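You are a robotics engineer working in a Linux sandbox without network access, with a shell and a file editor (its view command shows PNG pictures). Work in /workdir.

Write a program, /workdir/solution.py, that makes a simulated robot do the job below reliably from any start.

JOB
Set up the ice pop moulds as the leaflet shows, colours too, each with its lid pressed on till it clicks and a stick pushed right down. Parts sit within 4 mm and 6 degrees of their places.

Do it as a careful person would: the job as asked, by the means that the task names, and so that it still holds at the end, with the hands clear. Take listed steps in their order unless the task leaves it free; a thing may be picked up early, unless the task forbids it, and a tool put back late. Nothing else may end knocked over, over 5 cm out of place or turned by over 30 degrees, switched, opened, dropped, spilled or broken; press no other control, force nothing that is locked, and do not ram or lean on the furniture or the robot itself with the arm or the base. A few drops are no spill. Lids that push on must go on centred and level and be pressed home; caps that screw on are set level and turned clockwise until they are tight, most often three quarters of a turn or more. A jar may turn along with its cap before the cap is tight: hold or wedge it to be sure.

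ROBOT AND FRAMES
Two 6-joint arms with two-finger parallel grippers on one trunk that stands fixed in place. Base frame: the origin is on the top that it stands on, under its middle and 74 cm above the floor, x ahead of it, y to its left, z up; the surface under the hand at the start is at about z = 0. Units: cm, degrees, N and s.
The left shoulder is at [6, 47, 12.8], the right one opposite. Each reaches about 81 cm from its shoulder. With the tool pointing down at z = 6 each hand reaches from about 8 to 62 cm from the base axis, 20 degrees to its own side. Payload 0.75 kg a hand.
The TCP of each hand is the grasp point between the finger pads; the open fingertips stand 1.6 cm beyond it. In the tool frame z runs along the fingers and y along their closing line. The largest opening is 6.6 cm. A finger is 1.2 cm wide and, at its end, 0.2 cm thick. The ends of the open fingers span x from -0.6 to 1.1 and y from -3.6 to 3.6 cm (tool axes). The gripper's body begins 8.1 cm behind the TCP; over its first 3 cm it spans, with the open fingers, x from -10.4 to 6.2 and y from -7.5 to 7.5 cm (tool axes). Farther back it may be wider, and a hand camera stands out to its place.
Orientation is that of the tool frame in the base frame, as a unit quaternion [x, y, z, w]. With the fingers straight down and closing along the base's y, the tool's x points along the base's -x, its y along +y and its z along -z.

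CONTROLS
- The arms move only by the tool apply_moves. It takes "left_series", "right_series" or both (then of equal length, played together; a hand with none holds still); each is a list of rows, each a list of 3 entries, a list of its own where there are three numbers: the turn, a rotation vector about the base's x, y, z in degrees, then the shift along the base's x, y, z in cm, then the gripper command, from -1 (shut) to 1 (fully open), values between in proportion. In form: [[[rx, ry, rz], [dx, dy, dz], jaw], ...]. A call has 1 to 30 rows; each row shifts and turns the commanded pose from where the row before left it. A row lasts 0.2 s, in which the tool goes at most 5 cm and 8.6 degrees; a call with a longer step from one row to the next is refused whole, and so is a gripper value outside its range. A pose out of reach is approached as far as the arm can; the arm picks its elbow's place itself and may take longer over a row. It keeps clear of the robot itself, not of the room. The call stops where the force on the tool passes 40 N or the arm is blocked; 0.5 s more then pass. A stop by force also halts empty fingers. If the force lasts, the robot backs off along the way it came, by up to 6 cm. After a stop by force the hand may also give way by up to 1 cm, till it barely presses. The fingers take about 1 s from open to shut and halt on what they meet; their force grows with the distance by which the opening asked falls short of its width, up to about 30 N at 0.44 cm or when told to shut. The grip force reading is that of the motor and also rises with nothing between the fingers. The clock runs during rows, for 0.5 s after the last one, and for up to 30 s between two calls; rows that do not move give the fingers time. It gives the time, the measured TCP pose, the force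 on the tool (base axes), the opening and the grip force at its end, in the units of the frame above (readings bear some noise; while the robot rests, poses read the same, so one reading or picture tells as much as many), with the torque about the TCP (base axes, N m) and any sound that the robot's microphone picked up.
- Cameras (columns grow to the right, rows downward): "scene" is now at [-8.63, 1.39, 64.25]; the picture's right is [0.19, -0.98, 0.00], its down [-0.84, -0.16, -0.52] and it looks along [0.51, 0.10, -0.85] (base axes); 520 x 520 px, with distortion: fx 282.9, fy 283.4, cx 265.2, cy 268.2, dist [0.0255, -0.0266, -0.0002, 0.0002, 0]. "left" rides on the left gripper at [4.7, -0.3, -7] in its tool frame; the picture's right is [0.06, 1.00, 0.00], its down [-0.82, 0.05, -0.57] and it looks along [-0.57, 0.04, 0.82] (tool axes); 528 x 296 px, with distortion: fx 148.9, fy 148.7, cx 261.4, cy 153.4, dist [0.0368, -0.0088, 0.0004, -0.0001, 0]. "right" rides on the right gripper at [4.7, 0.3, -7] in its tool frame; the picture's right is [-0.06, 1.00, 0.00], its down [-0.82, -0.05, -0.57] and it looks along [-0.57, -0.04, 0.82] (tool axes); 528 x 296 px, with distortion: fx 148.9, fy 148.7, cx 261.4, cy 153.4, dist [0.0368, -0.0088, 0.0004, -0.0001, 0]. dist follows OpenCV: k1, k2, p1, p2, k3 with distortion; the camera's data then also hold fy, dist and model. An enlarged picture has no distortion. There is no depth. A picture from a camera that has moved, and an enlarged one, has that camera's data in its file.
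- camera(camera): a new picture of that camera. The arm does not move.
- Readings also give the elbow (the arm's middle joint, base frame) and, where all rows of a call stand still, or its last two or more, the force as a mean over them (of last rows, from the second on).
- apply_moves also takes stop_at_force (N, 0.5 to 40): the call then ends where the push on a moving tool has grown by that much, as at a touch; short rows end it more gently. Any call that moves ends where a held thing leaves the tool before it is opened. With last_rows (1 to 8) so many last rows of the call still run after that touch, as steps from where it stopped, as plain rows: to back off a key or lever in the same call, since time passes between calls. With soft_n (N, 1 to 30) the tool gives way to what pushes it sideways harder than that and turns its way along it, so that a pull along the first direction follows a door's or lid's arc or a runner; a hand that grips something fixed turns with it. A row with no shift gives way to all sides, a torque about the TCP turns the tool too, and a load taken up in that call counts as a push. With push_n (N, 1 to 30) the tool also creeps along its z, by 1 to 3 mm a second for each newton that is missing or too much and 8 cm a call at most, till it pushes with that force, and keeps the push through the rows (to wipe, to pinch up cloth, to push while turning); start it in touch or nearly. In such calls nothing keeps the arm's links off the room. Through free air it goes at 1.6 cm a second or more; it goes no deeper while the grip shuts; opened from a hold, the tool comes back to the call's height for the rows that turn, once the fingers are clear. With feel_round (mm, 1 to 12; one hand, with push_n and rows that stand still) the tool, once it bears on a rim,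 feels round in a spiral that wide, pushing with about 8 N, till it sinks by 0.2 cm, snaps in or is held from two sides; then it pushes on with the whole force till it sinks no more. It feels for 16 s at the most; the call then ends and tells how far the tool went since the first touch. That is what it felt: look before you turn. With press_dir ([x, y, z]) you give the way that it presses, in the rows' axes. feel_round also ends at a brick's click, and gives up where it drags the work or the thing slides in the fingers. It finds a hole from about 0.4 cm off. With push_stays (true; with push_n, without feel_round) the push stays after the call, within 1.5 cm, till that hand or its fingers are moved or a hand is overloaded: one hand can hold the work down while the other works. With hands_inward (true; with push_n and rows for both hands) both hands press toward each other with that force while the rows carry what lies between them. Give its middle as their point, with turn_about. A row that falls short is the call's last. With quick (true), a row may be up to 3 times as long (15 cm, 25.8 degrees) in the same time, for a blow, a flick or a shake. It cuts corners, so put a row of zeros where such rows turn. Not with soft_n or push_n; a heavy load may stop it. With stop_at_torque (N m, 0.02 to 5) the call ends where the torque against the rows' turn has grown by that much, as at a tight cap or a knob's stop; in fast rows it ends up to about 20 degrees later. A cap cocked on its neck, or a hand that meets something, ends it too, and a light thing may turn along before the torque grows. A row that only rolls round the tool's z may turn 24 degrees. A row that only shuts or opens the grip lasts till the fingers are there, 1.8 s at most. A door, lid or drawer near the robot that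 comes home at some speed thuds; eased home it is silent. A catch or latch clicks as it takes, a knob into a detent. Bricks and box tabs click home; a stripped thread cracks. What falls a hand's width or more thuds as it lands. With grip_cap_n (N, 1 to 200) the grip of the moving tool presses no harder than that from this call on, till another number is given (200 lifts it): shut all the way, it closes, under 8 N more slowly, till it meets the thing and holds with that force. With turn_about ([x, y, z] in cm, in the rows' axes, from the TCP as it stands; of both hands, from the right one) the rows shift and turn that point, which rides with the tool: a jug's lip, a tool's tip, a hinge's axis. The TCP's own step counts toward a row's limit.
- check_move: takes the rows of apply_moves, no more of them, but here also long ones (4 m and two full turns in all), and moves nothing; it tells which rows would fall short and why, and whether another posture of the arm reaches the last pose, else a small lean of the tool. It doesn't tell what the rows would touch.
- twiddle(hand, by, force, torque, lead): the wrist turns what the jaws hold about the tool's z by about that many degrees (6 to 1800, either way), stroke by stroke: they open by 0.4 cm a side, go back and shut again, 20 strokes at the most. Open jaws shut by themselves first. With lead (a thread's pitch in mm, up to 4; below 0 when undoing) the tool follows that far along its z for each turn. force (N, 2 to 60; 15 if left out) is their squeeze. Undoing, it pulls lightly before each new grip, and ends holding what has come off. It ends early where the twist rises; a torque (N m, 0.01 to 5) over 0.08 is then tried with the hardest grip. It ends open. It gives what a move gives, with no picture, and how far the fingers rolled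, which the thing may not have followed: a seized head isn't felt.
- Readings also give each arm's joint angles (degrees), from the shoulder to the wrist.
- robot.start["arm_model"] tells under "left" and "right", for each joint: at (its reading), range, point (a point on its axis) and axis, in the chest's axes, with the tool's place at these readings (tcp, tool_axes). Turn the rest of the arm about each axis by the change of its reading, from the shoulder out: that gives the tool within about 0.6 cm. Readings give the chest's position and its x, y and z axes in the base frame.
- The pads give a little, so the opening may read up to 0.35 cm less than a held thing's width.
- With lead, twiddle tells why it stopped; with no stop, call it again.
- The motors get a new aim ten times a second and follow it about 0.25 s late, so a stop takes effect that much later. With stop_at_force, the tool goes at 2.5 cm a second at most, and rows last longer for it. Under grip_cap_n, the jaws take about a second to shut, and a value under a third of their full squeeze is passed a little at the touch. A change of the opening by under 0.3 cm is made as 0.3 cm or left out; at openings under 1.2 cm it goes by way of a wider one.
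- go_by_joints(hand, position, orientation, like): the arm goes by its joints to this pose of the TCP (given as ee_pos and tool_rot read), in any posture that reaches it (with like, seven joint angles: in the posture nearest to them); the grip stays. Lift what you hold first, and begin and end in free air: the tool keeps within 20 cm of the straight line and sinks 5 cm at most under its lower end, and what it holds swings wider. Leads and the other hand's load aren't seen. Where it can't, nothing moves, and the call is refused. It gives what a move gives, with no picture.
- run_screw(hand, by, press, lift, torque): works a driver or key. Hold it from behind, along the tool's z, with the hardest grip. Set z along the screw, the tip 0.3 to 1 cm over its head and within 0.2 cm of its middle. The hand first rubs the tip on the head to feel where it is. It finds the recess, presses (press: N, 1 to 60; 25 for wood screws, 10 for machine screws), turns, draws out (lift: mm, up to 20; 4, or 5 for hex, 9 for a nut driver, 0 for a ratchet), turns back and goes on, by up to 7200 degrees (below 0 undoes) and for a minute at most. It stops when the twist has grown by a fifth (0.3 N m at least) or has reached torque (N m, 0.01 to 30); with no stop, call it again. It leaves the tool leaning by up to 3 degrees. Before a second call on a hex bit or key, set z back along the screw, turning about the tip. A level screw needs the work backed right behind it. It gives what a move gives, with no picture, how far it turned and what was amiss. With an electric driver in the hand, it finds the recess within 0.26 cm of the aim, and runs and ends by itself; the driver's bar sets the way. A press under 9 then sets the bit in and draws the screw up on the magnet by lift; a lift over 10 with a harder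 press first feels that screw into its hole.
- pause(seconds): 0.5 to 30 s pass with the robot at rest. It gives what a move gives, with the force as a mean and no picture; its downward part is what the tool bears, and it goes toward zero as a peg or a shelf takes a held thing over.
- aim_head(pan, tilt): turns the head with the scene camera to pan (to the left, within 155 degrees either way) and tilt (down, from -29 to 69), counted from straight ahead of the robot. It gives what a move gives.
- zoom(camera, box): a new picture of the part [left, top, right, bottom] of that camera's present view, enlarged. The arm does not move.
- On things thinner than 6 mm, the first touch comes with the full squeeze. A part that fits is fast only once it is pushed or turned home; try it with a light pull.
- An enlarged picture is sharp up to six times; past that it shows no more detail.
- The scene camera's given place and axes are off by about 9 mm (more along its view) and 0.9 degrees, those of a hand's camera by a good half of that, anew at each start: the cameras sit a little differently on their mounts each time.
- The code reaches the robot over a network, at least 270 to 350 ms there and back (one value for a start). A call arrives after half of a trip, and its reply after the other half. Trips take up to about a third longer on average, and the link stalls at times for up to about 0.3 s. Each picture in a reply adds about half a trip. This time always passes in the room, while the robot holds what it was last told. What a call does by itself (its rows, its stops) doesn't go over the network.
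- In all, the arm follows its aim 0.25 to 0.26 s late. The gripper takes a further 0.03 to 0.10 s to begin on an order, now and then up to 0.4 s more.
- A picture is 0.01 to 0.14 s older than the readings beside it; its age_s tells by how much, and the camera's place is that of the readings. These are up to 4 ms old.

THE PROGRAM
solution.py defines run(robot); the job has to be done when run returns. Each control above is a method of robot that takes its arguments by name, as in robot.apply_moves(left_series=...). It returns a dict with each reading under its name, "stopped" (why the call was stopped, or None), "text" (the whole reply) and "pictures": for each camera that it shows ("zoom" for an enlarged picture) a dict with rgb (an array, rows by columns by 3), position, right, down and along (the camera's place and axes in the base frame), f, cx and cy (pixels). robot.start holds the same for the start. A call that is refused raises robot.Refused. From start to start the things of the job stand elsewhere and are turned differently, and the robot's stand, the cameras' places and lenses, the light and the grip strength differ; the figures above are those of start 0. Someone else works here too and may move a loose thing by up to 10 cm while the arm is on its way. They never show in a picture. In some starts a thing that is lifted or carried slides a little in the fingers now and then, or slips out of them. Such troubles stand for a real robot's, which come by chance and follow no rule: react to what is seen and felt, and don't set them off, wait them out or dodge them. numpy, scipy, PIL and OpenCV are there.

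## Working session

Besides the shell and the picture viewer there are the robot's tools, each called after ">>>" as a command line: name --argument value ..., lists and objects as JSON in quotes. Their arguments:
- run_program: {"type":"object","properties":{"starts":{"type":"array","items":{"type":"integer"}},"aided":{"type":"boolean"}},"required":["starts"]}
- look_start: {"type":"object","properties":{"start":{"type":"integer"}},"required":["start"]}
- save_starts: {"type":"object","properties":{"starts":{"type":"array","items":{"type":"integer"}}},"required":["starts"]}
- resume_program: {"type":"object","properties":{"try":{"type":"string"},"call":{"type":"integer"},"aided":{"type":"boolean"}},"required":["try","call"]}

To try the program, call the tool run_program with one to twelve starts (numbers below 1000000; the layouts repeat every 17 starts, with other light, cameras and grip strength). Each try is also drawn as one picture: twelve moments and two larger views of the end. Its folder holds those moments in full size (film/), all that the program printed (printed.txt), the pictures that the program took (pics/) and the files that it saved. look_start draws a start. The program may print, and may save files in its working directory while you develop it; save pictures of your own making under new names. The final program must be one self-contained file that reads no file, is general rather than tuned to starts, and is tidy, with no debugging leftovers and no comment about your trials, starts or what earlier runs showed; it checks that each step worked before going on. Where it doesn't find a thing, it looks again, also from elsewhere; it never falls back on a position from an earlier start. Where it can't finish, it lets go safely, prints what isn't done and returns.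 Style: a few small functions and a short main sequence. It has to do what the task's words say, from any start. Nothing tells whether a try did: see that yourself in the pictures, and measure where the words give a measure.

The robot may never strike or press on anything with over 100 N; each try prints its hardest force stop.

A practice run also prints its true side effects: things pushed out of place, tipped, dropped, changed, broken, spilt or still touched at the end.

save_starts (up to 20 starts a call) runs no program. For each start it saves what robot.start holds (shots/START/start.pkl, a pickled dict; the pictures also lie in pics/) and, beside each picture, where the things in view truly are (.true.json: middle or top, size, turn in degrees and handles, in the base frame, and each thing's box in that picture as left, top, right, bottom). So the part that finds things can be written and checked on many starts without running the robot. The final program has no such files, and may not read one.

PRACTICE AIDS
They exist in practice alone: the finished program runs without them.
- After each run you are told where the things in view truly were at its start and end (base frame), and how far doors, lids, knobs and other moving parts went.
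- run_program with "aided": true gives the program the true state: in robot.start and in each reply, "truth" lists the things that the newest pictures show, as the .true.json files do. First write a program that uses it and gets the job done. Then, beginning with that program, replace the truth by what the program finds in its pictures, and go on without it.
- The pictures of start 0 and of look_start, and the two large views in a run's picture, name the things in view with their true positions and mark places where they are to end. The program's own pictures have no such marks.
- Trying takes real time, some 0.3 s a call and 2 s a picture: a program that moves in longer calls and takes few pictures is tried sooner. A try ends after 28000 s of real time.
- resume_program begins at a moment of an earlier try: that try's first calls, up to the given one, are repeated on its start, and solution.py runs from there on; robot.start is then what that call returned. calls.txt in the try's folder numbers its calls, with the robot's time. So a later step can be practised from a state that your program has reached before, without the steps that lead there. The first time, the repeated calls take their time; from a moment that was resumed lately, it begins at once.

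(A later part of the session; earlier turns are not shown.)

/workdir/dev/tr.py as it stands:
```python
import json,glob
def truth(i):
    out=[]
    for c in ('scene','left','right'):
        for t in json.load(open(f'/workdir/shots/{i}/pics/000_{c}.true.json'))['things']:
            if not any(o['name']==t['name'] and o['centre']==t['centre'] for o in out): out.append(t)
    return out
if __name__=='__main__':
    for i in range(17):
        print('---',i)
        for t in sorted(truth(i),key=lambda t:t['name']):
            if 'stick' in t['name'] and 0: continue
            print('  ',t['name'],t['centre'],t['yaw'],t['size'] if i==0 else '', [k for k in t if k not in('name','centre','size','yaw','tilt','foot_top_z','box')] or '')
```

```bash
cd /workdir; cat src/g_plan.py src/h_hands.py
```

```text
# ---------------------------------------------------------------- choosing a grasp and a route

Hold = collections.namedtuple("Hold", "height widths spare force lean swing")
HOLDS = {"holder": Hold(0.8, (0.8,), 2.7, 200, 15, 4), "mould": Hold(MOULD - 1.7, (2.6, 4.5), 1.6, 12, 0, 4),
         "lid": Hold(1.35, (1.3, 1.95), 1.6, 200, 0, 1.5), "stick": Hold(STICK - 2.3, (0.2, 1.0), 1.6, 200, 0, 2.5)}
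CLASPS = {"holder": [], "mould": [(0, 2.26, 2.2, 0.7), (90, 4.17, 2.2, 0.7)],  # turn, width, height, depth
          "lid": [(90, 4.86, PLUG + 0.1, 0.7), (0, 2.98, PLUG + 0.1, 0.4)],
          "stick": [(way, width, height, 0) for height in (5.2, 2.5, 1) for way, width in ((90, 1.0), (0, 0.2))]}
SEATS = {"holder": ("stand", [shift(z=SHOULDER)], 1.1), "mould": ("holder", [shift(*s, FLOOR - SHOULDER) for s in SLOTS], 4.6),
         "lid": ("mould", [shift(z=6.6)], 0.6), "stick": ("lid", [shift(z=-6.25)], 8.4)}
HALF_TURNS = [np.eye(4), turn("z", 180)]
Grasp = collections.namedtuple("Grasp", "T width cost")
Plan = collections.namedtuple("Plan", "cost arm part grasp seat clasp meeting", defaults=[None] * 6)


class Seat(collections.namedtuple("Seat", "support offset depth")):
    """A place at an offset from its support, or on the table, and how far a part goes down into it."""

    @property
    def T(self):
        return self.support.T @ self.offset if self.support else self.offset

    def moved(self, T):
        return self._replace(offset=self.offset @ T)


def seats(cell, kind):
    """The seats that the assembly has for parts of a kind by now."""
    support, offsets, depth = SEATS[kind]
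    return [Seat(part, offset, depth) for part in cell.assembly() if part.kind == support for offset in offsets]


def occupant(cell, kind, seat):
    return next((p for p in cell.all(kind, True) if norm(p.T[:3, 3] - seat.T[:3, 3]) < 2), None)


def grasps(kind):
    """The tool's poses in the part's frame by which it can be brought to a seat, the best first."""
    hold, found = HOLDS[kind], []
    offsets = (0, -1.8) if kind == "holder" else (0,)
    for (across, width), yaw, lean, x in itertools.product(enumerate(hold.widths), (0, 180), range(-45, 61, 5), offsets):
        sine = np.sin(np.radians(lean))
        T = turn("z", yaw + 90 * across) @ pointing((x + 0.7 * sine, 0, hold.height + 0.7 * abs(sine)), 0, lean)
        cost = across - x + ((lean - hold.lean) / 25) ** 2 + max(-lean, 0) / 15  # leaning back, the fingers hide the part
        found.append(Grasp(T @ shift(z=-TIP), width, cost))
    return sorted(found, key=lambda grasp: grasp.cost)


def clasps(part):
    """The tool's poses in a fallen part's frame by which it can be picked up, to be passed to the other hand."""
    found = []
    for (i, (way, width, height, depth)), yaw, lean in itertools.product(enumerate(CLASPS[part.kind]), (0, 180), range(0, 360, 15)):
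        T = turn("z", yaw + way) @ pointing((0, 0, height), 0, lean) @ shift(z=depth - TIP)
        if T[2, 2] > -0.3:
            found.append(Grasp(T, width, 0.4 * i + 6 * (1 + (part.T @ T)[2, 2])))
    return found


def grasp_pose(part, grasp):
    """The tool's pose for taking the part, with the fingertips no lower than the table."""
    T = part.T @ grasp.T
    tips = put(T, list(itertools.product((-0.6, 0.6), (-grasp.width / 2, grasp.width / 2), [TIP])))
    return shift(z=max(0, 0.05 - tips[:, 2].min())) @ T


def awkwardness(cell, arm, part, T, opening, rise):
    """The cost of a tool pose that is reached from straight above; infinite where it will not do."""
    ends = [T, shift(z=rise) @ T]
    if abs(T[2, 1]) > 0.45 or T[2, 2] > -0.45 or not all(arm.reaches(end) for end in ends):
        return np.inf
    path = [arm.solve(end) for end in ends]
    room = clearance(cell, arm, path, [part], opening, 0.45).min()
    margin = min(np.minimum(q - LIMITS[0], LIMITS[1] - q).min() for q in path)
    stretch = ramp(min(q[2] for q in path), 45, 25)
    return np.inf if room < 0.4 else 1.5 * ramp(room, 1.0, 0.4) + ramp(margin, 12, 0) + stretch


def lift_of(part):
    return max(4, part.depth + 2)


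def cost_of_taking(cell, arm, part, grasp):
    """Parts and grasps that have been tried already count against it."""
    cost = grasp.cost + sum((p is part) + (a is arm and gap(g.T, grasp.T)[1] < 12) for a, p, g in cell.tried)
    return cost + awkwardness(cell, arm, part, grasp_pose(part, grasp), grasp.width + HOLDS[part.kind].spare, lift_of(part))


def cost_of_leaving(cell, arm, seat, grasp):
    return awkwardness(cell, arm, None, seat.T @ grasp.T, grasp.width + 1.4, seat.depth + 2)


def plan(cell, parts, seat, limit=np.inf):
    """The cheapest arm, part, grasp and way round that bring one of the parts to the seat."""
    best = Plan(limit)
    for grasp, arm, flip in itertools.product(grasps(parts[0].kind), cell.arms, HALF_TURNS):
        if grasp.cost >= best.cost:
            break
        leaving = cost_of_leaving(cell, arm, seat.moved(flip), grasp)
        for part in parts if grasp.cost + leaving < best.cost else ():
            cost = leaving + cost_of_taking(cell, arm, part, grasp)
            if cost < best.cost:
                best = Plan(cost, arm, part, grasp, seat.moved(flip))
    return best if best.arm else Plan(np.inf)


def free_spots(cell, part):
    """Seats on the table with room for the part and a hand, those that suit both arms first."""
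    points = np.mgrid[12:50:3, -36:37:3, 9:10].reshape(3, -1).T.astype(float)
    others = [p for p in cell.parts + cell.fixtures if p is not part]
    room = distances(points * [1, 1, 0] + [0, 0, 1], others, table=False) - norm(part.shape.corners[:, :2], axis=1).max()
    far = np.max([norm(points - arm.shoulder, axis=1) for arm in cell.arms], axis=0)
    order = np.argsort(far - 2 * np.minimum(room, 5))
    return [Seat(None, shift(*points[i, :2]) @ turn("z", 90), 0) for i in order if room[i] > 1.5][:12]


def stopovers(cell, part, seat):
    """Where the part can be left on its way to the seat, to be taken anew."""
    if part.kind != "stick":
        return free_spots(cell, part)
    return [s for s in seats(cell, "stick") if s.support is not seat.support and not occupant(cell, "stick", s)]


def route(cell, parts, seat):
    """The first leg of the best way to the seat for one of the standing parts."""
    best, extra = plan(cell, parts, seat), 3 if parts[0].kind == "stick" else 2
    for stop in stopovers(cell, parts[0], seat):
        second = plan(cell, [Part(parts[0].kind, parts[0].colour, stop.T)], seat, best.cost - extra)
        first = plan(cell, parts, stop, best.cost - extra - second.cost) if second.arm else second
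        if first.arm:
            best = first._replace(cost=first.cost + second.cost + extra)
    return best


def meeting(cell, taker, part, grasp, clasp):
    """The part's pose at which the other hand best holds it out to the taker, if there is any."""
    giver, hands, a, b = taker.other, (clasp.T, grasp.T), clasp.T[:3, 2], grasp.T[:3, 2]
    level = Rotation.align_vectors([[0, giver.side, 0], [0, 0, -1]], [unit(a - b), a + b + 1e-3], [100, 1])[0]
    options = []
    for x, y, yaw, tilt, spin in itertools.product((20, 32, 44), (-16, 0, 16), (-25, 0, 25), (-25, 0, 25), range(0, 360, 30)):
        T = shift(x, y, 24) @ turn("z", yaw) @ turn("x", tilt) @ turn("y", spin) @ pose(level.as_matrix())
        T = T @ shift(*-part.shape.middle)
        postures = np.array([arm.solve(T @ hand) for arm, hand in zip((giver, taker), hands)])
        margin = np.minimum(postures - LIMITS[0] - [0, 0, 30, 0, 12, 0], LIMITS[1] - postures).min()
        if margin > 8:
            options.append((abs(postures[:, 3]).max() / 4 - min(margin, 25), T, postures))
    for _, T, (q, r) in sorted(options, key=lambda option: option[0])[:30]:
        room = min(clearance(cell, giver, [q], [part])[0], clearance(cell, taker, [r], [part])[0]) - 4
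        if min(room, apart(balls(giver, q, clasp.width), balls(taker, r, grasp.width + HOLDS[part.kind].spare)) - 0.2) > 0:
            return T


def relay(cell, part, seat):
    """A leg in which one hand picks up a fallen part and passes it to the other, the right way up."""
    picks = [(cost_of_taking(cell, arm, part, clasp), arm, clasp) for arm in cell.arms for clasp in clasps(part)]
    for _, giver, clasp in sorted((pick for pick in picks if pick[0] < np.inf), key=lambda pick: pick[0])[:12]:
        ways = [(grasp, stop.moved(flip)) for stop in [seat] + stopovers(cell, part, seat)
                for grasp in grasps(part.kind) for flip in HALF_TURNS if grasp.cost < 2.7]
        open_ways = (way for way in ways if cost_of_leaving(cell, giver.other, way[1], way[0]) < 1.6)
        for grasp, stop in itertools.islice(open_ways, 4):
            T = meeting(cell, giver.other, part, grasp, clasp)
            if T is not None:
                return Plan(0, giver.other, part, grasp, stop, clasp, T)
    return Plan(np.inf)


def next_leg(cell, parts, seat):
    """Parts that are astray go first, as they may be in the way."""
    for group in [[p] for p in parts if p.astray] + [[p for p in parts if not p.astray]]:
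        leg = route(cell, group, seat) if group and group[0].stands else Plan(np.inf)
        if group and group[0].astray and not leg.arm:
            leg = relay(cell, group[0], seat)
        if leg.arm:
            return leg
    raise Trouble(f"no hand can bring a {parts[0]} to its place")


# ---------------------------------------------------------------- taking and letting go

def regard(cell, arm, views=None):
    """Measures how the held part lies in the fingers; tells whether the pictures show it."""
    part = arm.held
    views = views or [arm.look(corners(part, margin=0.5))]
    tool = arm.tool(arm.seen_from)
    arm.take(part, arm.grasp, arm.grip)
    part.T = tool @ arm.grip
    seen = track(views, [part], [0.3, 0.1, 0.3, 1.3, HOLDS[part.kind].swing, 1], cell.parts, tool)
    seen = seen or track(views, [part], [0.6, 0.15, 0.6, 2, 10, 2], cell.parts, tool, 0.7)
    arm.grip = inv(tool) @ part.T
    return seen


def doubts(arm, part):
    """How far the part may be from where it is thought to be, at a first look and at a second."""
    if part is arm.other.held:
        return [0.6, 0.6, 0.6, 4, 4, 4], [0.2, 0.2, 0.2, 1.5, 1.5, 1.5]
    if part.astray:
        return [0.3, 0.3, 0.2, 1.5, 1.5, 2], [0.15, 0.15, 0.1, 1, 1, 1]
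    if part.kind == "stick":
        return [0.3, 0.3, 0.05, 1.5, 1.5, 2], [0.1, 0.1, 0.05, 0.7, 0.7, 1]
    return [0.6, 0.6, 0.2, 0.5, 0.5, 5], [0.2, 0.2, 0.1, 0.5, 0.5, 2]


def approach(cell, arm, part, grasp):
    """Brings the open fingers round the part, looking at it on the way; tells whether they have got there."""
    def before(distance, aside=0):
        goal = grasp_pose(part, grasp)
        up = part.T[:3, 2] if part is arm.other.held else np.array([0, 0, 1])
        back = goal[:3, 2] / (goal[:3, 2] @ up) if goal[:3, 0] @ up > 0 else up
        return shift(*distance * back) @ goal @ shift(y=aside)

    edge_on = grasp.width < 0.5
    for distance, aside, sigma in zip((4.5, 2.9), (5, 3.5), doubts(arm, part)):
        travel(cell, arm, arm.solve(before(distance, aside * edge_on)))
        view = arm.look(corners(part, margin=3 * sigma[0]))
        if not track([view], [part], sigma, cell.parts, shift(*part.T[:3, 3] if part.stands else part.middle), 0.6):
            return False
    if edge_on:
        arm.settle(before(3.2), 0.2)
    if not (arm.feel(before(0.7), 6, 0.5) or arm.feel(before(0.7), 6, 0.5)):
        return False
    arm.settle(before(0), 0.15)
    return gap(arm.tool(), before(0))[0] < 0.5


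def pick(cell, arm, part, grasp):
    """Takes the part from where it is, or from the other hand."""
    hold, giver = HOLDS[part.kind], arm.other
    cell.tried.append((arm, part, grasp))
    arm.opening = grasp.width + hold.spare
    if approach(cell, arm, part, grasp):
        if part.kind == "stick" and not part.stands and not giver.held and not arm.feel(arm.tool() @ shift(z=0.7), 3, 0.15):
            arm.ease()
        arm.jaws(0, grip_cap_n=hold.force)
    print("   width", arm.reading("grip_width"), arm.reading("force"), untwist(inv(part.T @ grasp.T) @ arm.tool()))
    if arm.opening or not arm.grips(grasp.width):
        cell.forget(part)
        raise Trouble(f"the fingers did not get hold of the {part}")
    arm.take(part, grasp, inv(arm.tool()) @ part.T)
    if giver.held:
        release(giver)
        giver.move(giver.tool() @ shift(z=-5))
        park(cell, giver)
    else:
        arm.rise(lift_of(part))
    part.seat, part.astray, part.depth = None, False, 0


def release(arm):
    arm.held = None
    arm.jaws(arm.reading("grip_width") + 1.4)


def set_down(cell, arm, spot):
    part = arm.held
    travel(cell, arm, arm.solve(shift(z=3) @ spot @ inv(arm.grip)))
    regard(cell, arm)
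    arm.follow(arm.line(shift(z=1.5) @ spot @ inv(arm.grip)))
    arm.feel(shift(z=0.2) @ spot @ inv(arm.grip), 4, 0.3)
    arm.press(2)
    arm.ease()
    release(arm)
    if part.kind == "stick" or not part.stands:
        cell.forget(part)
    part.T = upright(part.T)
    arm.rise(4)


# ---------------------------------------------------------------- seating a part

def register(cell, view, seat):
    """Fits the assembly to a picture of the surroundings of the seat."""
    if not track([view], cell.assembly(), [0.3, 0.3, 0.15, 0.2, 0.2, 0.8], cell.parts, seat.T, 0.45):
        raise Trouble("the holder is not where it was")


def surroundings(seat):
    return put(seat.T, list(itertools.product((-4.5, 4.5), (-4.5, 4.5), [seat.depth])))


def side_view(cell, part, support):
    """An enlarged picture from the scene camera, lined up with the support; none if it does not show both."""
    view, mark = cell.zoom(cell.overview, corners(part, support, margin=1.5)), support.at(support.T)
    if not track([view], [mark], [0.2, 0.2, 0, 0, 0, 0], [p for p in cell.parts if p is not support], least=0.7):
        return []
    view.T = support.T @ inv(mark.T) @ view.T
    found = fit([view], [part], part.T, [0.3, 0.3, 0.3, 2, 2, 0], (20, 10, 4), cell.parts)
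    print("   side", round(found.share, 2), round(found.count))
    return [view] if found.share > 0.6 and found.count > 30 else []


def compare(cell, arm, seat):
    """Measures the held part and its seat, in the same pictures as far as can be."""
    part = arm.held
    if part.kind == "holder":
        if not still_there(cell, seat.support):
            raise Trouble("the stand is not where it was")
        return regard(cell, arm)
    views = [arm.look(np.r_[surroundings(seat), corners(part)])]
    register(cell, views[0], seat)
    if part.kind == "stick":
        track(views, [seat.support], [0.1, 0.1, 0.03, 0.3, 0.3, 1], cell.parts)
        views += side_view(cell, part, seat.support)
    return part.kind == "mould" or regard(cell, arm, views)


def over(arm, seat, height):
    """The tool's pose in which the held part is at a height over its seat."""
    return shift(z=height) @ seat.T @ inv(arm.grip)


def offside(part, seat):
    return untwist(inv(seat.T) @ part.T)


def line_up(cell, arm, seat):
    """Brings the held part just over its seat."""
    if arm.held.kind == "mould":  # it mirrors the holder, so it is measured beside it
        beside = np.copysign(10, put(inv(seat.support.T), arm.shoulder)[1]) - seat.offset[1, 3]
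        travel(cell, arm, arm.solve(shift(*beside * seat.support.T[:3, 1]) @ over(arm, seat, seat.depth + 4.5)))
        if not regard(cell, arm):
            raise Trouble(f"the {arm.held} is not in the fingers as it was")
    travel(cell, arm, arm.solve(over(arm, seat, seat.depth + 2)))
    for height in (1.1, 0.5):
        if not compare(cell, arm, seat) and arm.held.kind != "stick":
            raise Trouble(f"the {arm.held} is not in the fingers as it was")
        arm.follow(arm.line(over(arm, seat, seat.depth + height), 0.4))
    for _ in range(3):
        if norm(offside(arm.held, seat)[:2]) > 0.13:
            arm.follow(arm.line(over(arm, seat, seat.depth + 0.4), 0.4))
    print("   over", offside(arm.held, seat))


def slide_in(cell, arm, seat):
    """Lowers a mould or a stick, gently at first; tells whether it has gone down to the bottom."""
    part = arm.held
    steps = [(seat.depth - 1.5, 4, 0.2)] + [(h, 9, 0.5) for h in np.arange(0.3, seat.depth - 2, 2)[::-1]]
    for height, force, step in steps:
        free = arm.feel(over(arm, seat, height), force, step) or offside(part, seat)[2] < 0.6
        free = free or arm.feel(over(arm, seat, height), force, step)
        print("   down", height, free, offside(part, seat), arm.reading("force"))
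        if not free and offside(part, seat)[2] > seat.depth - 1:
            return False
    for force in (2, 6) if part.kind == "mould" else (10, 22):
        arm.press(force, 8)
        if offside(part, seat)[2] < 0.25:
            break
    arm.ease()
    print("   home", offside(part, seat))
    return offside(part, seat)[2] < 0.4


def drop_on_pins(cell, arm, seat):
    arm.feel(over(arm, seat, 0.3), 5, 0.2)
    if offside(arm.held, seat)[2] > 0.55:
        arm.feel_round(6, 6)
    arm.press(3)
    arm.ease()
    print("   home", offside(arm.held, seat))
    return abs(offside(arm.held, seat)[2]) < 0.55


def snap_on(cell, arm, seat):
    cell.heard = ""
    arm.feel(over(arm, seat, 0.1), 5, 0.2)
    for force in (8, 14, 20, 25, 30, 30):
        arm.press(force)
        print("   press", force, offside(arm.held, seat), arm.reading("force"), cell.heard)
        if "snap" in cell.heard or offside(arm.held, seat)[2] > 0.45:
            break
    arm.ease()
    return "snap" in cell.heard


def inspect(cell, arm, part, seat):
    """Whether the part that was let go sits in its seat."""
    if part.kind == "stick":
        travel(cell, arm, max((arm.solve(arm.tool() @ shift(y=y)) for y in (-4, 4)), key=lambda q: q[2]))
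    view = arm.look(None if part.kind == "holder" else np.r_[surroundings(seat), corners(part)])
    if part.kind != "holder":
        register(cell, view, seat)
    part.T = seat.T
    seen = track([view], [part], [0.2, 0.2, 0.4 if part.kind == "stick" else 0.1, 1, 1, 2], cell.parts, least=0.65)
    seen = seen or track([view], [part], [0.5, 0.5, 0.6, 4, 4, 4], cell.parts)
    error = offside(part, seat)
    print("   inspect", seen, error)
    if part.kind == "lid":  # its click has been heard
        error *= seen and norm(error[:3]) < 0.5
    elif not seen or error[2] > 0.45 or norm(error[:2]) > 1.2 or norm(error[3:]) > (2.5 if part.kind == "holder" else 5):
        return False
    part.T = seat.T @ upright(twist(error))
    if part.kind == "holder":
        seat.support.T = part.T @ inv(seat.offset)
    return True


def seat_part(cell, arm, seat):
    part = arm.held
    put_in = {"holder": drop_on_pins, "mould": slide_in, "lid": snap_on, "stick": slide_in}[part.kind]
    for nudge in [(0, 0), (0, 0), (0.2, 0), (-0.2, 0), (0, 0.15), (0, -0.15)]:
        line_up(cell, arm, seat.moved(shift(*nudge)))
        if put_in(cell, arm, seat.moved(shift(*nudge))):
            break
        arm.rise(seat.depth + 2.5 - offside(part, seat)[2])
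    else:
        raise Trouble(f"the {part} does not go into its place")
    release(arm)
    cell.forget(part)
    if part.kind == "lid":
        cell.add(part, seat)
    arm.rise(4)
    if not inspect(cell, arm, part, seat):
        raise Trouble(f"the {part} does not sit in its place")
    cell.add(part, seat)


def carry(cell, leg):
    """Moves a part as planned."""
    print("plan", leg.part, leg.arm.name, round(leg.cost, 2), leg.grasp.width, round(leg.grasp.cost, 2), leg.seat.support)
    if leg.clasp:
        giver = leg.arm.other
        print("   clasp", leg.clasp.width, leg.clasp.cost, giver.solve(leg.meeting @ leg.clasp.T), leg.arm.solve(leg.meeting @ leg.grasp.T))
        pick(cell, giver, leg.part, leg.clasp)
        travel(cell, giver, giver.solve(leg.meeting @ leg.clasp.T))
        regard(cell, giver)
    pick(cell, leg.arm, leg.part, leg.grasp)
    if leg.seat.support:
        seat_part(cell, leg.arm, leg.seat)
    else:
        set_down(cell, leg.arm, leg.seat.T)
```

```bash
cd /workdir; cat src/i_job.py; cat dev/dbg.py; cat dev/e7.py; cat dev/build.sh dev/resume.py dev/ckp.py
```

```text
# ---------------------------------------------------------------- finding what has gone astray

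ANY_WAY = Rotation.random(2400, random_state=0).as_matrix()


def close_views(cell, points, margin):
    """Pictures of the points from up to three sides, taken by the nearest hand that gets there."""
    for arm in sorted(cell.arms, key=lambda arm: norm(points[0] - arm.shoulder)):
        x, y, _ = points[0] - arm.shoulder
        sides = [(-60, 25), (60, 25), (0, -10), (-60, -25), (60, -25), (0, 25), (-30, 45), (30, 45), (0, 55), (0, -30)]
        poses = [pointing(points[0], np.degrees(np.arctan2(y, x)) + yaw, lean) @ shift(-3.5, 0, -14) for yaw, lean in sides]
        goals = [arm.solve(T) for T in poses if arm.reaches(T)]
        goals, views = [q for q in goals if clearance(cell, arm, [q], opening=6.6)[0] > 2][:3], []
        for goal in goals if len(goals) > 1 else ():
            arm.opening = 6.6
            travel(cell, arm, goal)
            views.append(arm.look((points[:, None] + margin * np.r_[np.eye(3), -np.eye(3)]).reshape(-1, 3)))
        if views:
            return views
    return []


def silhouettes(cell, views, guesses, radius):
    """The guesses, each shifted to where the pictures show its silhouette best, the best first."""
    middle = guesses[0].middle
    sums, weights, totals = 0.02 * middle, 0.02 * np.eye(3), 0
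    for view in views:
        eye = view.T[:3, 3]
        scores, pixels = scan(view, guesses, radius * view.focal[0] / norm(middle - eye), cell.parts)
        rays = view.rays(pixels)
        across = (np.eye(3) - rays[:, :, None] * rays[:, None]) * ramp(scores, 0, 200)[:, None, None]
        sums, weights, totals = sums + across @ eye, weights + across, totals + scores
    middles = np.linalg.solve(weights, sums[..., None])[..., 0]
    return [centred(guesses[i], middles[i]) for i in np.argsort(-totals)]


def judge(cell, views, part, sigma, reaches):
    """Fits the part to all pictures; gives how much of its outline they then bear out, that share, and the part."""
    part = part.at(fit(views, [part], shift(*part.middle), sigma, reaches, cell.parts).motion @ part.T)
    fits = [fit([view], [part], shift(*part.middle), [0.1] * 3 + [0.7] * 3, (4, 3), cell.parts) for view in views]
    count, visible = sum(f.count for f in fits), sum(f.visible for f in fits)
    sunk = max(0, -distances(corners(part), [p for p in cell.parts if p.kind == "rack"] * (not part.depth)).min() - 0.3)
    return count * (count / (visible + 1)) ** 2 * np.exp(-sunk), count / (visible + 1), part


def make_out(cell, views, kind, colour, point, radius):
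    """The part near the point in whatever pose the pictures show; None if they show none."""
    shape = SHAPES["fallen lid" if kind == "lid" else kind]
    for rotations, within in ((ANY_WAY[:300], radius), (ANY_WAY, 2.5)):
        guesses = silhouettes(cell, views, [centred(Part(kind, colour, pose(R), shape), point) for R in rotations], within)
        point = np.median([p.middle for p in guesses[:5]], axis=0)
    guesses = guesses[:16]
    for seat in seats(cell, kind):
        if not occupant(cell, kind, seat) and norm(put(seat.T, shape.middle)[:2] - point[:2]) < 4:
            guesses += [Part(kind, colour, shift(z=z) @ seat.T, shape, seat.depth) for z in np.arange(0, seat.depth, 1.5)]
    judged = sorted((judge(cell, views, p, [0.5] * 3 + [3 if p.depth else 8] * 3, (14, 9, 5, 4)) for p in guesses), key=lambda j: -j[0])
    turned = [centred(p.at(p.T @ T), p.middle) for *_, p in judged[:3] for T in (np.eye(4), turn("x", 180))]
    score, share, part = max((judge(cell, views, p, [0.3] * 3 + [4] * 3, (9, 5, 4)) for p in turned), key=lambda j: j[0])
    print("   made out", part, round(score), round(share, 2), part.middle, part.T[:3, 2], part.depth)
    if score < 25 or share < 0.5:
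        return None
    if kind == "stick" and part.T[2, 2] < 0:
        part = centred(part.at(part.T @ turn("x", 180)), part.middle)
    if kind != "stick" and part.T[2, 2] > 0.99 and part.T[2, 3] < 0.3:
        return Part(kind, colour, upright(part.T))
    part.shape, part.astray = SHAPES[kind], True
    return part


def examine(cell, whole, kind, colour, pixel, _):
    """The part that shows at the pixel, however it lies and on whatever, looked at from close by; or None."""
    ray = np.array([whole.ground(pixel, z) for z in np.arange(14, 0, -0.5)])
    ray = ray[np.argmax(distances(ray, cell.parts) < 2):]
    views = close_views(cell, ray, SHAPES[kind].radius + 2)
    if views:
        return make_out(cell, views, kind, colour, ray[0], norm(ray[0] - ray[-1]) + 3)


def find(cell, whole):
    """Looks for what is missing in a picture that has just been taken."""
    for kind, colour, number in sorted(missing(cell), key=lambda entry: entry[0] in HOLDS):
        search(cell, whole, kind, colour, number, examine if kind in HOLDS else identify)
    unpack_row(cell)


def look_around(cell):
    """Searches from elsewhere, with the head turned and with the hands' cameras, for what has not been found."""
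    pan, tilt = cell.readings["head pan, tilt"]
    for aside in (30, -30) if missing(cell) else ():
        cell.robot.aim_head(pan=pan + aside, tilt=tilt)
        try:
            find(cell, cell.scene())
        finally:
            cell.robot.aim_head(pan=pan, tilt=tilt)
            cell.scene()
    for arm, (out, waist) in itertools.product(cell.arms, [(35, 60), (48, 50), (40, 20), (35, 100), (32, -20), (30, -65)]):
        place = put(shift(*arm.shoulder[:2]) @ turn("z", arm.side * waist), [out, 0, 24])
        goal = arm.solve(pointing(place, arm.side * waist, -10))
        if missing(cell) and clearance(cell, arm, [goal]).min() > 4:
            arm.opening = 6.6
            travel(cell, arm, goal)
            find(cell, arm.look())


def follow_rack(cell, rack):
    """Finds the rack again by its sticks; while a stick is missing, any slot is taken to hold one."""
    sticks = {min(RACK_SLOTS, key=lambda x: norm(put(rack.T, [x, 0, 0]) - p.T[:3, 3])): p for p in racked(cell)}
    cell.parts = [p for p in cell.parts if p not in racked(cell)]
    if sticks:
        follow_group(cell, Part("row", "wood", rack.T, row_shape(sticks)), [rack], 6 * len(sticks) - 6)
    for x in RACK_SLOTS if len(sticks) + len(cell.all("stick")) < 6 else list(sticks):
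        cell.parts.append(sticks.get(x, Part("stick", "wood", None)))
        cell.parts[-1].T = rack.T @ shift(x, 0, RACK_FLOOR)


def take_stock(cell):
    """Follows the stand and the rack, forgets the loose parts that are not where they were, and looks for them."""
    for arm in cell.arms:
        park(cell, arm)
    whole = cell.scene()
    for mark in cell.all("holder", True) or cell.all("stand"):
        follow_group(cell, mark, cell.assembly(), 42)
    for rack in cell.all("rack") if len(cell.all("stick", True)) < 6 else ():
        follow_rack(cell, rack)
    cell.parts = [p for p in cell.parts if p.kind not in HOLDS or p.seat or still_there(cell, p)]
    find(cell, whole)
    look_around(cell)


# ---------------------------------------------------------------- after a mishap

def empty_hand(cell, arm):
    """Puts down what the hand still holds, upright if it can, and takes the hand clear."""
    if arm.held:
        arm.rise(3)
        part, ways = arm.held, (np.eye(4), pointing((0, 0, 0), 0) @ arm.grip)
        cell.add(part)
        rests = [(centred(part.at(turn("z", yaw) @ way), 0), i) for i, way in enumerate(ways) for yaw in range(0, 360, 45)]
        spots = [(shift(*spot.T[:2, 3], -corners(p)[:, 2].min()) @ p.T, i) for spot in free_spots(cell, part) for p, i in rests]
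        set_down(cell, arm, min(spots, key=lambda s: 4 * s[1] + awkwardness(cell, arm, None, s[0] @ inv(arm.grip), 0, 4))[0])
    elif arm.opening == 0:
        release(arm)
    if arm.other.held and not arm.parked:
        arm.move(arm.tool() @ shift(z=-5))
    elif arm.tool()[2, 3] < 16:
        arm.rise(16 - arm.tool()[2, 3])


def recover(cell):
    for arm in sorted(cell.arms, key=lambda arm: bool(arm.held)):
        empty_hand(cell, arm)
    take_stock(cell)


def persist(step, cell, *arguments):
    """Does a step, starting afresh after each mishap."""
    cell.tried = []
    for attempt in range(10):
        try:
            if attempt:
                recover(cell)
            return step(cell, *arguments)
        except (Trouble, cell.robot.Refused) as trouble:
            print(f"Trying again: {trouble}.")
    raise Trouble("a step has gone wrong too often")


# ---------------------------------------------------------------- the job

def read_leaflet(cell):
    """The colours of the back row and of the front row, each from left to right."""
    for arm in cell.arms:
        park(cell, arm)
    sheet, rows = cell.one("leaflet").T @ SHEET, []
    for left in (0.5, 10.3):
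        x, y = np.meshgrid(np.arange(left, left + 9.5, 0.1), np.arange(0.5, 7.5, 0.1))
        points = put(sheet, np.stack([x, y, 0 * x], -1))
        view = cell.zoom(cell.overview, points.reshape(-1, 3))
        panel = cv2.remap(view.rgb, view.pixels(points).astype(np.float32), None, cv2.INTER_LINEAR)
        strength = (1 - panel.min(2) / (panel.max(2) + 1)) ** 6
        weights = {c: (likeness(panel, c) * strength).sum(0) for c in COLOURS}
        print({c: (round(float(w.sum()), 1), int(gaussian_filter1d(w, 4).argmax())) for c, w in weights.items()})
        if min(w.sum() for w in weights.values()) < 2:
            raise Trouble("the leaflet cannot be read")
        rows.append(sorted(COLOURS, key=lambda c: gaussian_filter1d(weights[c], 4).argmax()))
    return rows


def mount(cell, kind, colour, seat):
    """Fills the seat with a part of that kind and colour."""
    parts = [p for p in cell.all(kind, False) if p.colour == colour]
    for _ in range(4):
        if occupant(cell, kind, seat):
            return
        if not parts:
            raise Trouble(f"no {colour} {kind} is to be seen")
        leg = next_leg(cell, parts, seat)
        carry(cell, leg)
        parts = [leg.part]
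    raise Trouble(f"the {colour} {kind} gets no nearer to its place")


def mount_all(cell, kind, colours, places, arm):
    """Fills the seats, those farthest from the arm first."""
    for colour, seat in sorted(zip(colours, places), key=lambda pair: -norm(pair[1].T[:3, 3] - arm.shoulder)):
        persist(mount, cell, kind, colour, seat)


def assemble(cell, rows):
    left, right = cell.arms
    persist(mount, cell, "holder", "blue", *seats(cell, "holder"))
    slots = seats(cell, "mould")[::-1 if cell.one("holder").T[1, 0] > 0 else 1]
    mount_all(cell, "mould", rows[0], slots[:3], left)
    mount_all(cell, "mould", rows[1], slots[3:], left)
    mount_all(cell, "lid", ["white"] * 6, seats(cell, "lid"), right)
    mount_all(cell, "stick", ["wood"] * 6, seats(cell, "stick"), right)


def review(cell):
    """Looks the work over with the hands clear; tells whether all sticks are still in it."""
    take_stock(cell)
    gone = [p for p in cell.all("stick", True) if not still_there(cell, p)]
    for stick in gone:
        cell.forget(stick)
    return not gone


def prepare(cell):
    """Finds the parts, calibrates the arms and gives the colours that the leaflet asks for."""
    clear_view(cell)
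    survey(cell)
    for arm in cell.arms[::-1]:
        persist(calibrate, cell, arm)
    if missing(cell):
        persist(take_stock, cell)
    cell.one("stand")
    return persist(read_leaflet, cell)


def withdraw(cell):
    """Lets go, takes the hands clear and says what is not done."""
    for step, arm in itertools.product((empty_hand, park), cell.arms):
        with contextlib.suppress(Trouble, cell.robot.Refused):
            step(cell, arm)
    wanted = {"holder": 1, "mould": 6, "lid": 6, "stick": 6}
    left = [f"{n - len(cell.all(kind, True))} of {n} {kind}s" for kind, n in wanted.items() if len(cell.all(kind, True)) < n]
    print(f"Not done: {', '.join(left)}." if left else "Done: six moulds stand in the holder with lids and sticks.")


def run(robot):
    cell = Cell(robot)
    try:
        rows = prepare(cell)
        for _ in range(2):
            assemble(cell, rows)
            if review(cell):
                break
    except (Trouble, robot.Refused) as trouble:
        print(f"Giving up: {trouble}.")
    finally:
        withdraw(cell)
# ---------------------------------------------------------------- development only
import pickle, time, os
np.set_printoptions(precision=2, suppress=True, linewidth=200)
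class Spy:
    def __init__(s, robot):
        s.r, s.start, s.Refused, s.log, s.tag, s.state, s.n = robot, robot.start, robot.Refused, [], '', robot.start, 0; s.moves=[]
    def __getattr__(s, name):
        def call(**kw):
            z = getattr(s.r, name)(**kw); s.n += 1
            if 'time' in z: s.state = z
            if name=='apply_moves' and ('heard' in z['text'] or z['stopped']): print('   !! c',s.n,(z['stopped'] or '')[:110],z.get('heard'))
            if name=='apply_moves':
                a='left' if 'left_series' in kw else 'right'; s.moves.append(dict(n=s.n,arm=a,opt={k:v for k,v in kw.items() if 'series' not in k},rows=len(kw[a+'_series']),sum=np.sum([r[1] for r in kw[a+'_series']],0),stopped=z['stopped'],heard=z.get('heard'),truth=z.get('truth'),**{k:z[a+'_'+k] for k in ('ee_pos','force','grip_width','joint angles')}))
            if z.get('truth'): s.truth = z['truth']
            if name in ('camera', 'zoom'):
                s.log.append(dict(n=s.n, tag=s.tag, cam=kw['camera'], box=kw.get('box'), pic=list(z['pictures'].values())[0], truth=z.get('truth'),
                    state={k: v for k, v in s.state.items() if k not in ('pictures', 'text', 'truth', 'arm_model')}))
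            return z
        return call
    def save(s): pickle.dump(s.log, open('log.pkl', 'wb')); pickle.dump(s.moves,open('moves.pkl','wb')); pickle.dump(FITS, open('fits.pkl','wb')); pickle.dump(CK, open('ck.pkl','wb'))
def draw(view, parts, others=(), sc=1, col=(0,255,255)):
    im = cv2.resize(np.clip(view.rgb,0,255).astype(np.uint8), None, fx=sc, fy=sc, interpolation=cv2.INTER_CUBIC)
    for p in parts:
        for x, y in outline(view, p, others, 150)[1]:
            cv2.circle(im, (int(round(((x+.5)*sc-.5)*16)), int(round(((y+.5)*sc-.5)*16))), 10, col, -1, cv2.LINE_AA, 4)
    return im
def draw_fit(view, parts, others=(), sc=1, reach=5, im=None):
    if im is None: im = cv2.resize(np.clip(view.rgb,0,255).astype(np.uint8), None, fx=sc, fy=sc, interpolation=cv2.INTER_CUBIC)
    def dot(p,c): cv2.circle(im, (int(round(((p[0]+.5)*sc-.5)*16)), int(round(((p[1]+.5)*sc-.5)*16))), 14, c, -1, cv2.LINE_AA, 4)
    for p in parts:
        P,u,d=outline(view,p,others,140)
        if not len(P): continue
        o,w,fr=find_edges(view,u,d,p.colour,reach); w=(w*(abs(o)<1.6)).max(1)
        for i in range(len(u)): dot(u[i],(0,255,255) if w[i]>.7 else (255,255,255) if w[i]>.3 else (255,0,255) if fr[i] else (90,90,90))
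    return im
def crop(im,view,parts,sc,size):
    u=np.concatenate([view.pixels(put(p.T,p.shape.corners)) for p in parts]); c=(u.min(0)+u.max(0))/2*sc
    return cv2.getRectSubPix(im,(size,size),(float(c[0]),float(c[1])))
FITS={}
_init=View.__init__
def _vinit(v,picture,gains,camera=None):
    _init(v,picture,gains,camera); v.gains=gains; v.n=DBG['robot'].n if DBG['robot'] else 0
View.__init__=_vinit
_fit=fit; DBG=dict(on=False,n=0,tag='',robot=None)
_track=track
def track(views,parts,sigma,others=(),pivot=None,least=.55):
    before=[p.T.copy() for p in parts]; pv=(parts[0].T if pivot is None else pivot).copy(); shares=[]
    global fit
    def spy(*a,**k):
        r=_fit(*a,**k); shares.append((r.share if r.count>=20 else 0,r.count)); return r
    fit=spy
    try: ok=_track(views,parts,sigma,others,pivot,least)
    finally: fit=_fit
    if DBG['robot']:
        x=untwist(inv(pv)@parts[0].T@inv(before[0])@pv); oth=[o for o in others if o not in parts]; sh,n=max(shares); DBG['n']+=1
        ims=[draw_fit(v,parts,oth+list(parts),1) for v in views]; ims=[cv2.resize(i,None,fx=296/i.shape[0],fy=296/i.shape[0],interpolation=cv2.INTER_AREA) for i in ims]; im=np.hstack(ims)
        cv2.putText(im,f"{DBG['n']} c{DBG['robot'].n} {parts[0].kind} {sh:.2f} {n:.0f}",(3,14),0,.5,(255,255,0),1); cv2.imwrite(f"f{DBG['n']:03d}.jpg",im[:,:,::-1],[1,88])
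        d=lambda p,T=None:(p.kind,p.colour,(p.T if T is None else T).copy())
        FITS[DBG['n']]=dict(views=[(v.n,v.T.copy(),v.gains) for v in views],parts=[d(p,T) for p,T in zip(parts,before)],pivot=pv,sigma=sigma,others=[d(o) for o in oth],share=sh,count=n,ok=ok,least=least,tag=DBG['robot'].tag)
        print(f"   fit#{DBG['n']} c{DBG['robot'].n} {parts[0].kind}x{len(parts)} {'ok' if ok else 'FAILED'} {sh:.2f} n {n:.0f} tries {len(shares)}",x)
    return ok
def start_debug(robot):
    robot=Spy(robot); DBG['robot']=robot; return robot
def tell_truth(robot,kind,near=None):
    ts=[t for t in getattr(robot,'truth',[]) if kind in t['name']]
    if near is not None: ts=sorted(ts,key=lambda t:norm(np.array(t['centre'])-near))[:1]
    for t in ts: print('   TRUTH',t['name'],t['centre'],t['yaw'],t.get('tilt'))
_print=print; _dbg=[]; CK={}
def print(*a,**k):
    if DBG['robot'] is None: return _print(*a,**k)
    if not _dbg: _dbg.append(open('dbg.txt','w'))
    _print(*a,file=_dbg[0],flush=True,**k)
    if a and isinstance(a[0],str) and a[0].startswith(('Trying','TROUBLE','Giving','Not done','Done')): _print(f"c{DBG['robot'].n}",*a)
def checkpoint(cell):
    ix=lambda p: None if p is None or p not in cell.parts else cell.parts.index(p)
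    return dict(parts=[(p.kind,p.colour,p.T.copy(),p.shape is SHAPES['covered'],p.seat and (ix(p.seat.support),p.seat.offset,p.seat.depth),p.depth) for p in cell.parts],
        arms=[{k:copy.deepcopy(getattr(a,k)) for k in ('shoulder','mount','errors','play','opening','aim','fingers','seen_from')} for a in cell.arms],
        lens=[dict(size=a.lens.size,focal=a.lens.focal,centre=a.lens.centre,dist=a.lens.dist) for a in cell.arms],
        gains=cell.gains,scene_error=cell.scene_error,overview={k:getattr(cell.overview,k) for k in ('size','focal','centre','dist','T','read','camera')},rows=DBG.get('rows'))
def restore(robot,ck):
    cell=Cell.__new__(Cell); cell.robot,cell.readings,cell.heard,cell.tried=robot,robot.start,'',[]
    cell.gains,cell.scene_error=ck['gains'],ck['scene_error']; cell.overview=View.__new__(View); cell.overview.__dict__.update(ck['overview'])
    cell.parts=[Part(*p[:3]) for p in ck['parts']]
    for p,c in zip(cell.parts,ck['parts']):
        if c[3]: p.shape=SHAPES['covered']
        if c[4]: p.seat=Seat(cell.parts[c[4][0]],*c[4][1:])
        p.depth=c[5] if len(c)>5 else 0
    cell.arms=[]
    for name,d,l in zip(('left','right'),ck['arms'],ck['lens']):
        a=Arm.__new__(Arm); a.__dict__.update(d); a.cell,a.name,a.side,a.held,a.grip,a.grasp=cell,name,1 if name=='right' else -1,None,None,None
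        a.lens=View.__new__(View); a.lens.__dict__.update(l,camera=name); cell.arms.append(a)
    cell.fixtures=[Part("pole","black",np.eye(4))]+[Part("foot","black",shift(*arm.shoulder[:2])) for arm in cell.arms]
    DBG['rows']=ck['rows']; return cell
_carry=carry
def carry(cell,leg):
    r=DBG['robot']
    if r: r.tag=leg.part.kind; print('CARRY',leg.part,'c',r.n,'t',cell.readings['time']); CK[r.n]=checkpoint(cell)
    return _carry(cell,leg)
_recover=recover
def recover(cell,*a):
    r=DBG['robot']; DBG['rec']=DBG.get('rec',0)+1; r.tag='recover'
    for n in ('left','right'): cell.picture(n)
    if DBG['rec']>DBG.get('maxrec',6): raise KeyboardInterrupt
    try: _recover(cell,*a)
    finally:
        cv2.imwrite(f"stock{DBG['rec']}.jpg",draw(cell.overview,cell.parts,cell.parts,2)[:,:,::-1]); print('   stock',dict(collections.Counter(p.kind for p in cell.parts)),'missing',missing(cell))
BLOB=None
_prepare=prepare; _survey=survey; _calibrate=calibrate; _run=run; _Cell=Cell
def survey(cell):
    r=DBG['robot']
    if r: r.tag='survey'
    _survey(cell)
    if r:
        for p in cell.parts: print(p,p.T[:3,3],round(heading(p.T),1))
        cv2.imwrite('survey.png',draw(cell.overview,cell.parts,cell.parts,2)[:,:,::-1]); r.tag='cal'
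def prepare(cell):
    if BLOB: return DBG['rows']
    DBG['rows']=_prepare(cell); print(DBG['rows']); return DBG['rows']
def run(robot):
    global Cell
    robot=start_debug(robot); t0=time.process_time()
    if BLOB:
        import base64; cell=restore(robot,pickle.loads(base64.b64decode(BLOB))); Cell=lambda robot: cell
    try: _run(robot)
    except KeyboardInterrupt: print('TROUBLE too many recoveries')
    except Exception:
        import traceback; print('TROUBLE',traceback.format_exc())
    finally: print('cpu',time.process_time()-t0); robot.save()
#!/bin/bash
# build.sh extra...: all of src plus development files
cd /workdir; cat src/*.py > dev/sol.py; for f in "$@"; do cat dev/$f >> dev/sol.py; done; cp dev/sol.py solution.py; python3 -m py_compile solution.py && wc -l solution.py
import sys,pickle,base64,glob
run=glob.glob('/workdir/runs/'+sys.argv[1].replace('_','_start'))[0]; ck=pickle.load(open(run+'/ck.pkl','rb')); n=int(sys.argv[2])
s=open('/workdir/dev/sol.py').read().replace('BLOB=None','BLOB=%r'%base64.b64encode(pickle.dumps(ck[n])).decode())
open('/workdir/solution.py','w').write(s); print(run,n)
from rp import *
import glob
class R: 
    def __init__(s,st): s.start=st
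def ck(name,n=None):
    run=glob.glob('/workdir/runs/'+name.replace('_','_start'))[0]; C=pickle.load(open(run+'/ck.pkl','rb'))
    if n is None: return sorted(C)
    s=int(run.split('start')[1]); st=pickle.load(open(f'/workdir/shots/{s%17}/start.pkl','rb'))
    return restore(R(st),C[n])
def why(cell,arm,part,T,opening,rise):
    ends=[T,shift(z=rise)@T]
    if abs(T[2,1])>.4: return 'tilt'
    for i,e in enumerate(ends):
        q=arm.solve(e)
        if not arm.reaches(e): return 'far%d'%i if q[2]<=BEND+14 else 'lim%d'%np.argmax((q<LIMITS[0])|(q>LIMITS[1]))
    room=clearance(cell,arm,[arm.solve(e) for e in ends],[part],opening,.45).min()
    return 'r%.1f'%room if room<.4 else 'OK'
```

```bash
cd /workdir/dev; cat fake.py rp.py; ./build.sh dbg.py e7.py; time python3 fake.py 021_start3 021_start108 2>&1 | tail -20
```

```text
from rp import *
from tr import truth
class Fake:
    def __init__(s,run,tag='survey'):
        L=pickle.load(open(f'/workdir/runs/{run}/log.pkl','rb')); s.src=[l['pic'] for l in L if l['tag']==tag and l['cam']=='scene']
        s.s=int(run.split('start')[1]); s.start=pickle.load(open(f'/workdir/shots/{s.s%17}/start.pkl','rb')); s.n=0
        s.start['pictures']['scene']=s.src[0]
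    def camera(s,camera): return dict(pictures={camera:s.src[0]})
    def zoom(s,camera,box):
        s.n+=1; w=s.src[0]; k=520/(box[2]-box[0]); p=dict(w,f=w['f']*k,cx=(w['cx']-box[0])*k,cy=(w['cy']-box[1])*k); p.pop('dist'); p.pop('fy')
        v=View(p,1); y,x=np.mgrid[:520,:520]; P=put(v.T,np.stack([(x-p['cx'])/p['f'],(y-p['cy'])/p['f'],0*x+1],-1)*50); im=np.zeros((520,520,3),np.uint8)
        for q in sorted(s.src,key=lambda q:q['f']):
            sv=View(q,1); u=sv.pixels(P).astype(np.float32); m=sv.shows(u,1)
            if m.any(): im[m]=cv2.remap(q['rgb'],u,None,cv2.INTER_CUBIC)[m]
        return dict(pictures=dict(zoom=dict(p,rgb=im)))
def mapcheck(cell,s):
    tr=truth(s%17); A=[];B=[]
    for p in cell.parts:
        key={'holder':'holder','stand':'stand','mould':p.colour,'lid':'lid','stick':'pop stick'}.get(p.kind); c=[t for t in tr if key and key in t['name']]
        if c:
            t=min(c,key=lambda t:norm(p.T[:2,3]-t['centre'][:2]))
            if norm(p.T[:2,3]-t['centre'][:2])<3: A.append(p.T[:2,3]);B.append(t['centre'][:2])
    A,B=np.array(A),np.array(B); a,b=A-A.mean(0),B-B.mean(0); u,_,v=np.linalg.svd(a.T@b); e=norm(a@u@v-b,axis=1)
    return f"n {len(A)} rms {np.sqrt((e**2).mean()):.2f} max {e.max():.2f} scale {norm(a)/norm(b):.3f}"
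if __name__=='__main__':
    ims=[]
    for run in sys.argv[1:]:
        r=Fake(run); cell=Cell(r); t=time.process_time()
        survey(cell); w=cell.overview
        print(run,mapcheck(cell,r.s),dict(collections.Counter(p.kind for p in cell.parts)),untwist(cell.scene_error),'zooms',r.n,round(time.process_time()-t,1)); ims.append(draw(w,cell.parts,cell.parts,1.3)[100:560])
    mont(ims,3)
import sys; sys.path.insert(0,'/workdir/dev')
from sol import *
import sol
from show import mont
def load(run):
    L={l['n']:l for l in pickle.load(open(f'/workdir/runs/{run}/log.pkl','rb'))}
    F=pickle.load(open(f'/workdir/runs/{run}/fits.pkl','rb')); out={}
    for k,f in F.items():
        views=[]
        for n,T,g in f['views']:
            v=View(L[n]['pic'],g); v.T=T; v.cam=L[n]['cam']; v.truth=L[n]['truth']; views.append(v)
        out[k]=dict(f,views=views,parts=[Part(*p) for p in f['parts']],others=[Part(*p) for p in f['others']],k=k,run=run)
    return out
def redo(f,sigma=None,least=None):
    parts=[Part(p.kind,p.colour,p.T) for p in f['parts']]; others=[Part(p.kind,p.colour,p.T) for p in f['others']]
    sol._track(f['views'],parts,f['sigma'] if sigma is None else sigma,others,f['pivot'],0 if least is None else least)
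    r=sol._fit(f['views'],parts,f['pivot'],[1e-4]*6,[int(2*min(f['views'][0].focal[0],700)/300+2)],others)
    return r,parts,others
def pic(f,r,moved,others,sc=1,i=0):
    im=draw_fit(f['views'][i],moved,others+moved,sc); cv2.putText(im,f"{f['run'][9:]}:{f['k']} {r.share:.2f} {r.count:.0f}",(3,14),0,.5,(255,255,0),1); return im
exec(open('/workdir/dev/df.py').read())
1779 solution.py
021_start3 n 16 rms 0.11 max 0.27 scale 1.001 {'holder': 1, 'leaflet': 1, 'stand': 1, 'mould': 6, 'lid': 6, 'rack': 1, 'stick': 6} [ 0.   -0.21 -0.3   0.54  0.03 -0.02] zooms 19 16.0
021_start108 n 15 rms 0.11 max 0.23 scale 1.001 {'holder': 1, 'leaflet': 1, 'stand': 1, 'mould': 5, 'lid': 6, 'rack': 1, 'stick': 6} [ 0.   -0.22 -0.39 -0.25  0.9  -0.38] zooms 18 13.1
real	0m29.969s
user	0m29.485s
sys	0m0.576s
```

```bash
cd /workdir; grep -n -i "mould" runs/021_start108/dbg.txt | head -20; head -40 runs/021_start108/dbg.txt
```

```text
4:pink mould [31.29 51.46  0.  ] 96.8
5:green mould [29.88 44.87  0.  ] 125.4
6:green mould [37.04 45.28  0.  ] 18.1
7:yellow mould [38.82 38.57  0.  ] 170.8
8:yellow mould [23.13 43.07  0.  ] 96.5
47:CARRY green mould c 102 t 195.7
48:plan green mould left 0.0 2.6 0.0 blue holder
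49:   fit#9 c105 mouldx1 ok 0.83 n 133 tries 1 [ 0.07  0.11 -0.08 -0.01  0.02  0.3 ]
50:   fit#10 c107 mouldx1 ok 0.83 n 159 tries 1 [-0.01  0.03 -0.04 -0.09 -0.02  0.2 ]
52:   fit#11 c112 mouldx1 ok 0.83 n 125 tries 1 [-0.18  0.01  0.03 -0.54 -0.29  0.26]
53:   fit#12 c115 mouldx1 ok 0.66 n 115 tries 25 [-0.02  0.    0.05  0.09 -1.62 -0.07]
60:   fit#15 c126 mouldx1 ok 0.71 n 128 tries 25 [-0.02  0.02 -0.02 -0.08  1.65 -0.16]
67:   fit#18 c136 mouldx1 ok 0.78 n 142 tries 1 [-0.04 -0.   -0.03 -0.08  1.98 -0.24]
74:   fit#21 c146 mouldx1 ok 0.73 n 120 tries 25 [-0.09  0.   -0.02  0.28  3.55 -0.04]
81:Trying again: the green mould does not go into its place.
82:   fit#24 c160 mouldx1 ok 0.81 n 136 tries 1 [ 0.03 -0.   -0.03 -0.29  0.58 -0.11]
83:   still there pink mould 0.77 171
84:   still there green mould 0.63 157
85:   still there green mould 0.95 149
86:   still there yellow mould 0.94 143
blue holder [56.52 10.1   0.  ] 169.8
white leaflet [51.67 47.47  0.  ] -72.2
steel stand [29.25 19.96  0.  ] 48.9
pink mould [31.29 51.46  0.  ] 96.8
green mould [29.88 44.87  0.  ] 125.4
green mould [37.04 45.28  0.  ] 18.1
yellow mould [38.82 38.57  0.  ] 170.8
yellow mould [23.13 43.07  0.  ] 96.5
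white lid [13.73 -4.35  0.  ] 71.9
white lid [19.79 -8.3   0.  ] 63.1
white lid [29.57 -3.52  0.  ] 76.6
white lid [ 41.85 -11.43   0.  ] 98.6
white lid [ 35.59 -21.26   0.  ] 72.7
white lid [ 32.93 -27.72   0.  ] 162.2
brown rack [ 50.12 -11.96   0.  ] 83.5
wood stick [ 49.16 -20.41   0.6 ] 83.5
wood stick [ 49.55 -17.03   0.6 ] 83.5
wood stick [ 49.93 -13.65   0.6 ] 83.5
wood stick [ 50.32 -10.28   0.6 ] 83.5
wood stick [50.7 -6.9  0.6] 83.5
wood stick [51.09 -3.52  0.6 ] 83.5
{'pink': (24.8, 26), 'green': (7.3, 71), 'yellow': (42.6, 48)}
{'pink': (25.6, 44), 'green': (7.4, 22), 'yellow': (46.8, 65)}
[['pink', 'yellow', 'green'], ['green', 'pink', 'yellow']]
right 9 [ 0.35  0.03  0.05 -1.42  1.48 -2.    0.51  0.14 -0.08 -0.07  0.04  0.   -0.57  1.42 -0.1   0.01  0.01 -0.14] 0.26921156718977135
   fit#1 c39 fingersx1 ok 0.81 n 39 tries 1 [ 0.23  0.02 -0.    0.    0.   -0.01]
   fingers [ 0.23  0.02 -0.  ]
left 9 [ 0.9   0.25  0.14 -2.01  1.33  3.81 -0.1  -0.19 -0.07 -0.16  0.21  0.11 -0.3   1.04  0.04  0.06 -0.03  0.02] 0.28827770878762177
   fit#2 c58 fingersx1 ok 0.82 n 40 tries 1 [ 0.11 -0.02  0.02  0.   -0.   -0.01]
   fingers [ 0.11 -0.02  0.02]
CARRY blue holder c 75 t 139.0
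plan blue holder left 0.16 0.8 0.16 steel stand
   fit#3 c79 holderx1 ok 0.99 n 172 tries 1 [ 0.02 -0.02  0.01  0.01 -0.12 -0.18]
   fit#4 c81 holderx1 ok 0.98 n 149 tries 1 [ 0.   -0.02 -0.    0.02 -0.11 -0.01]
   width 0.73 [ 0.2 -0.8  4.4] [ 0.1   0.04  0.13  0.05 -0.05 -0.09]
   fit#5 c87 holderx1 ok 0.96 n 118 tries 1 [-0.01 -0.01 -0.04  0.05 -0.15  0.03]
   still there steel stand 0.37 27
   fit#6 c91 holderx1 ok 0.89 n 130 tries 1 [ 0.03 -0.02 -0.02 -0.15 -0.09 -0.01]
   still there steel stand 0.32 22
   fit#7 c94 holderx1 ok 0.85 n 128 tries 1 [ 0.   -0.   -0.   -0.   -0.01  0.02]
```

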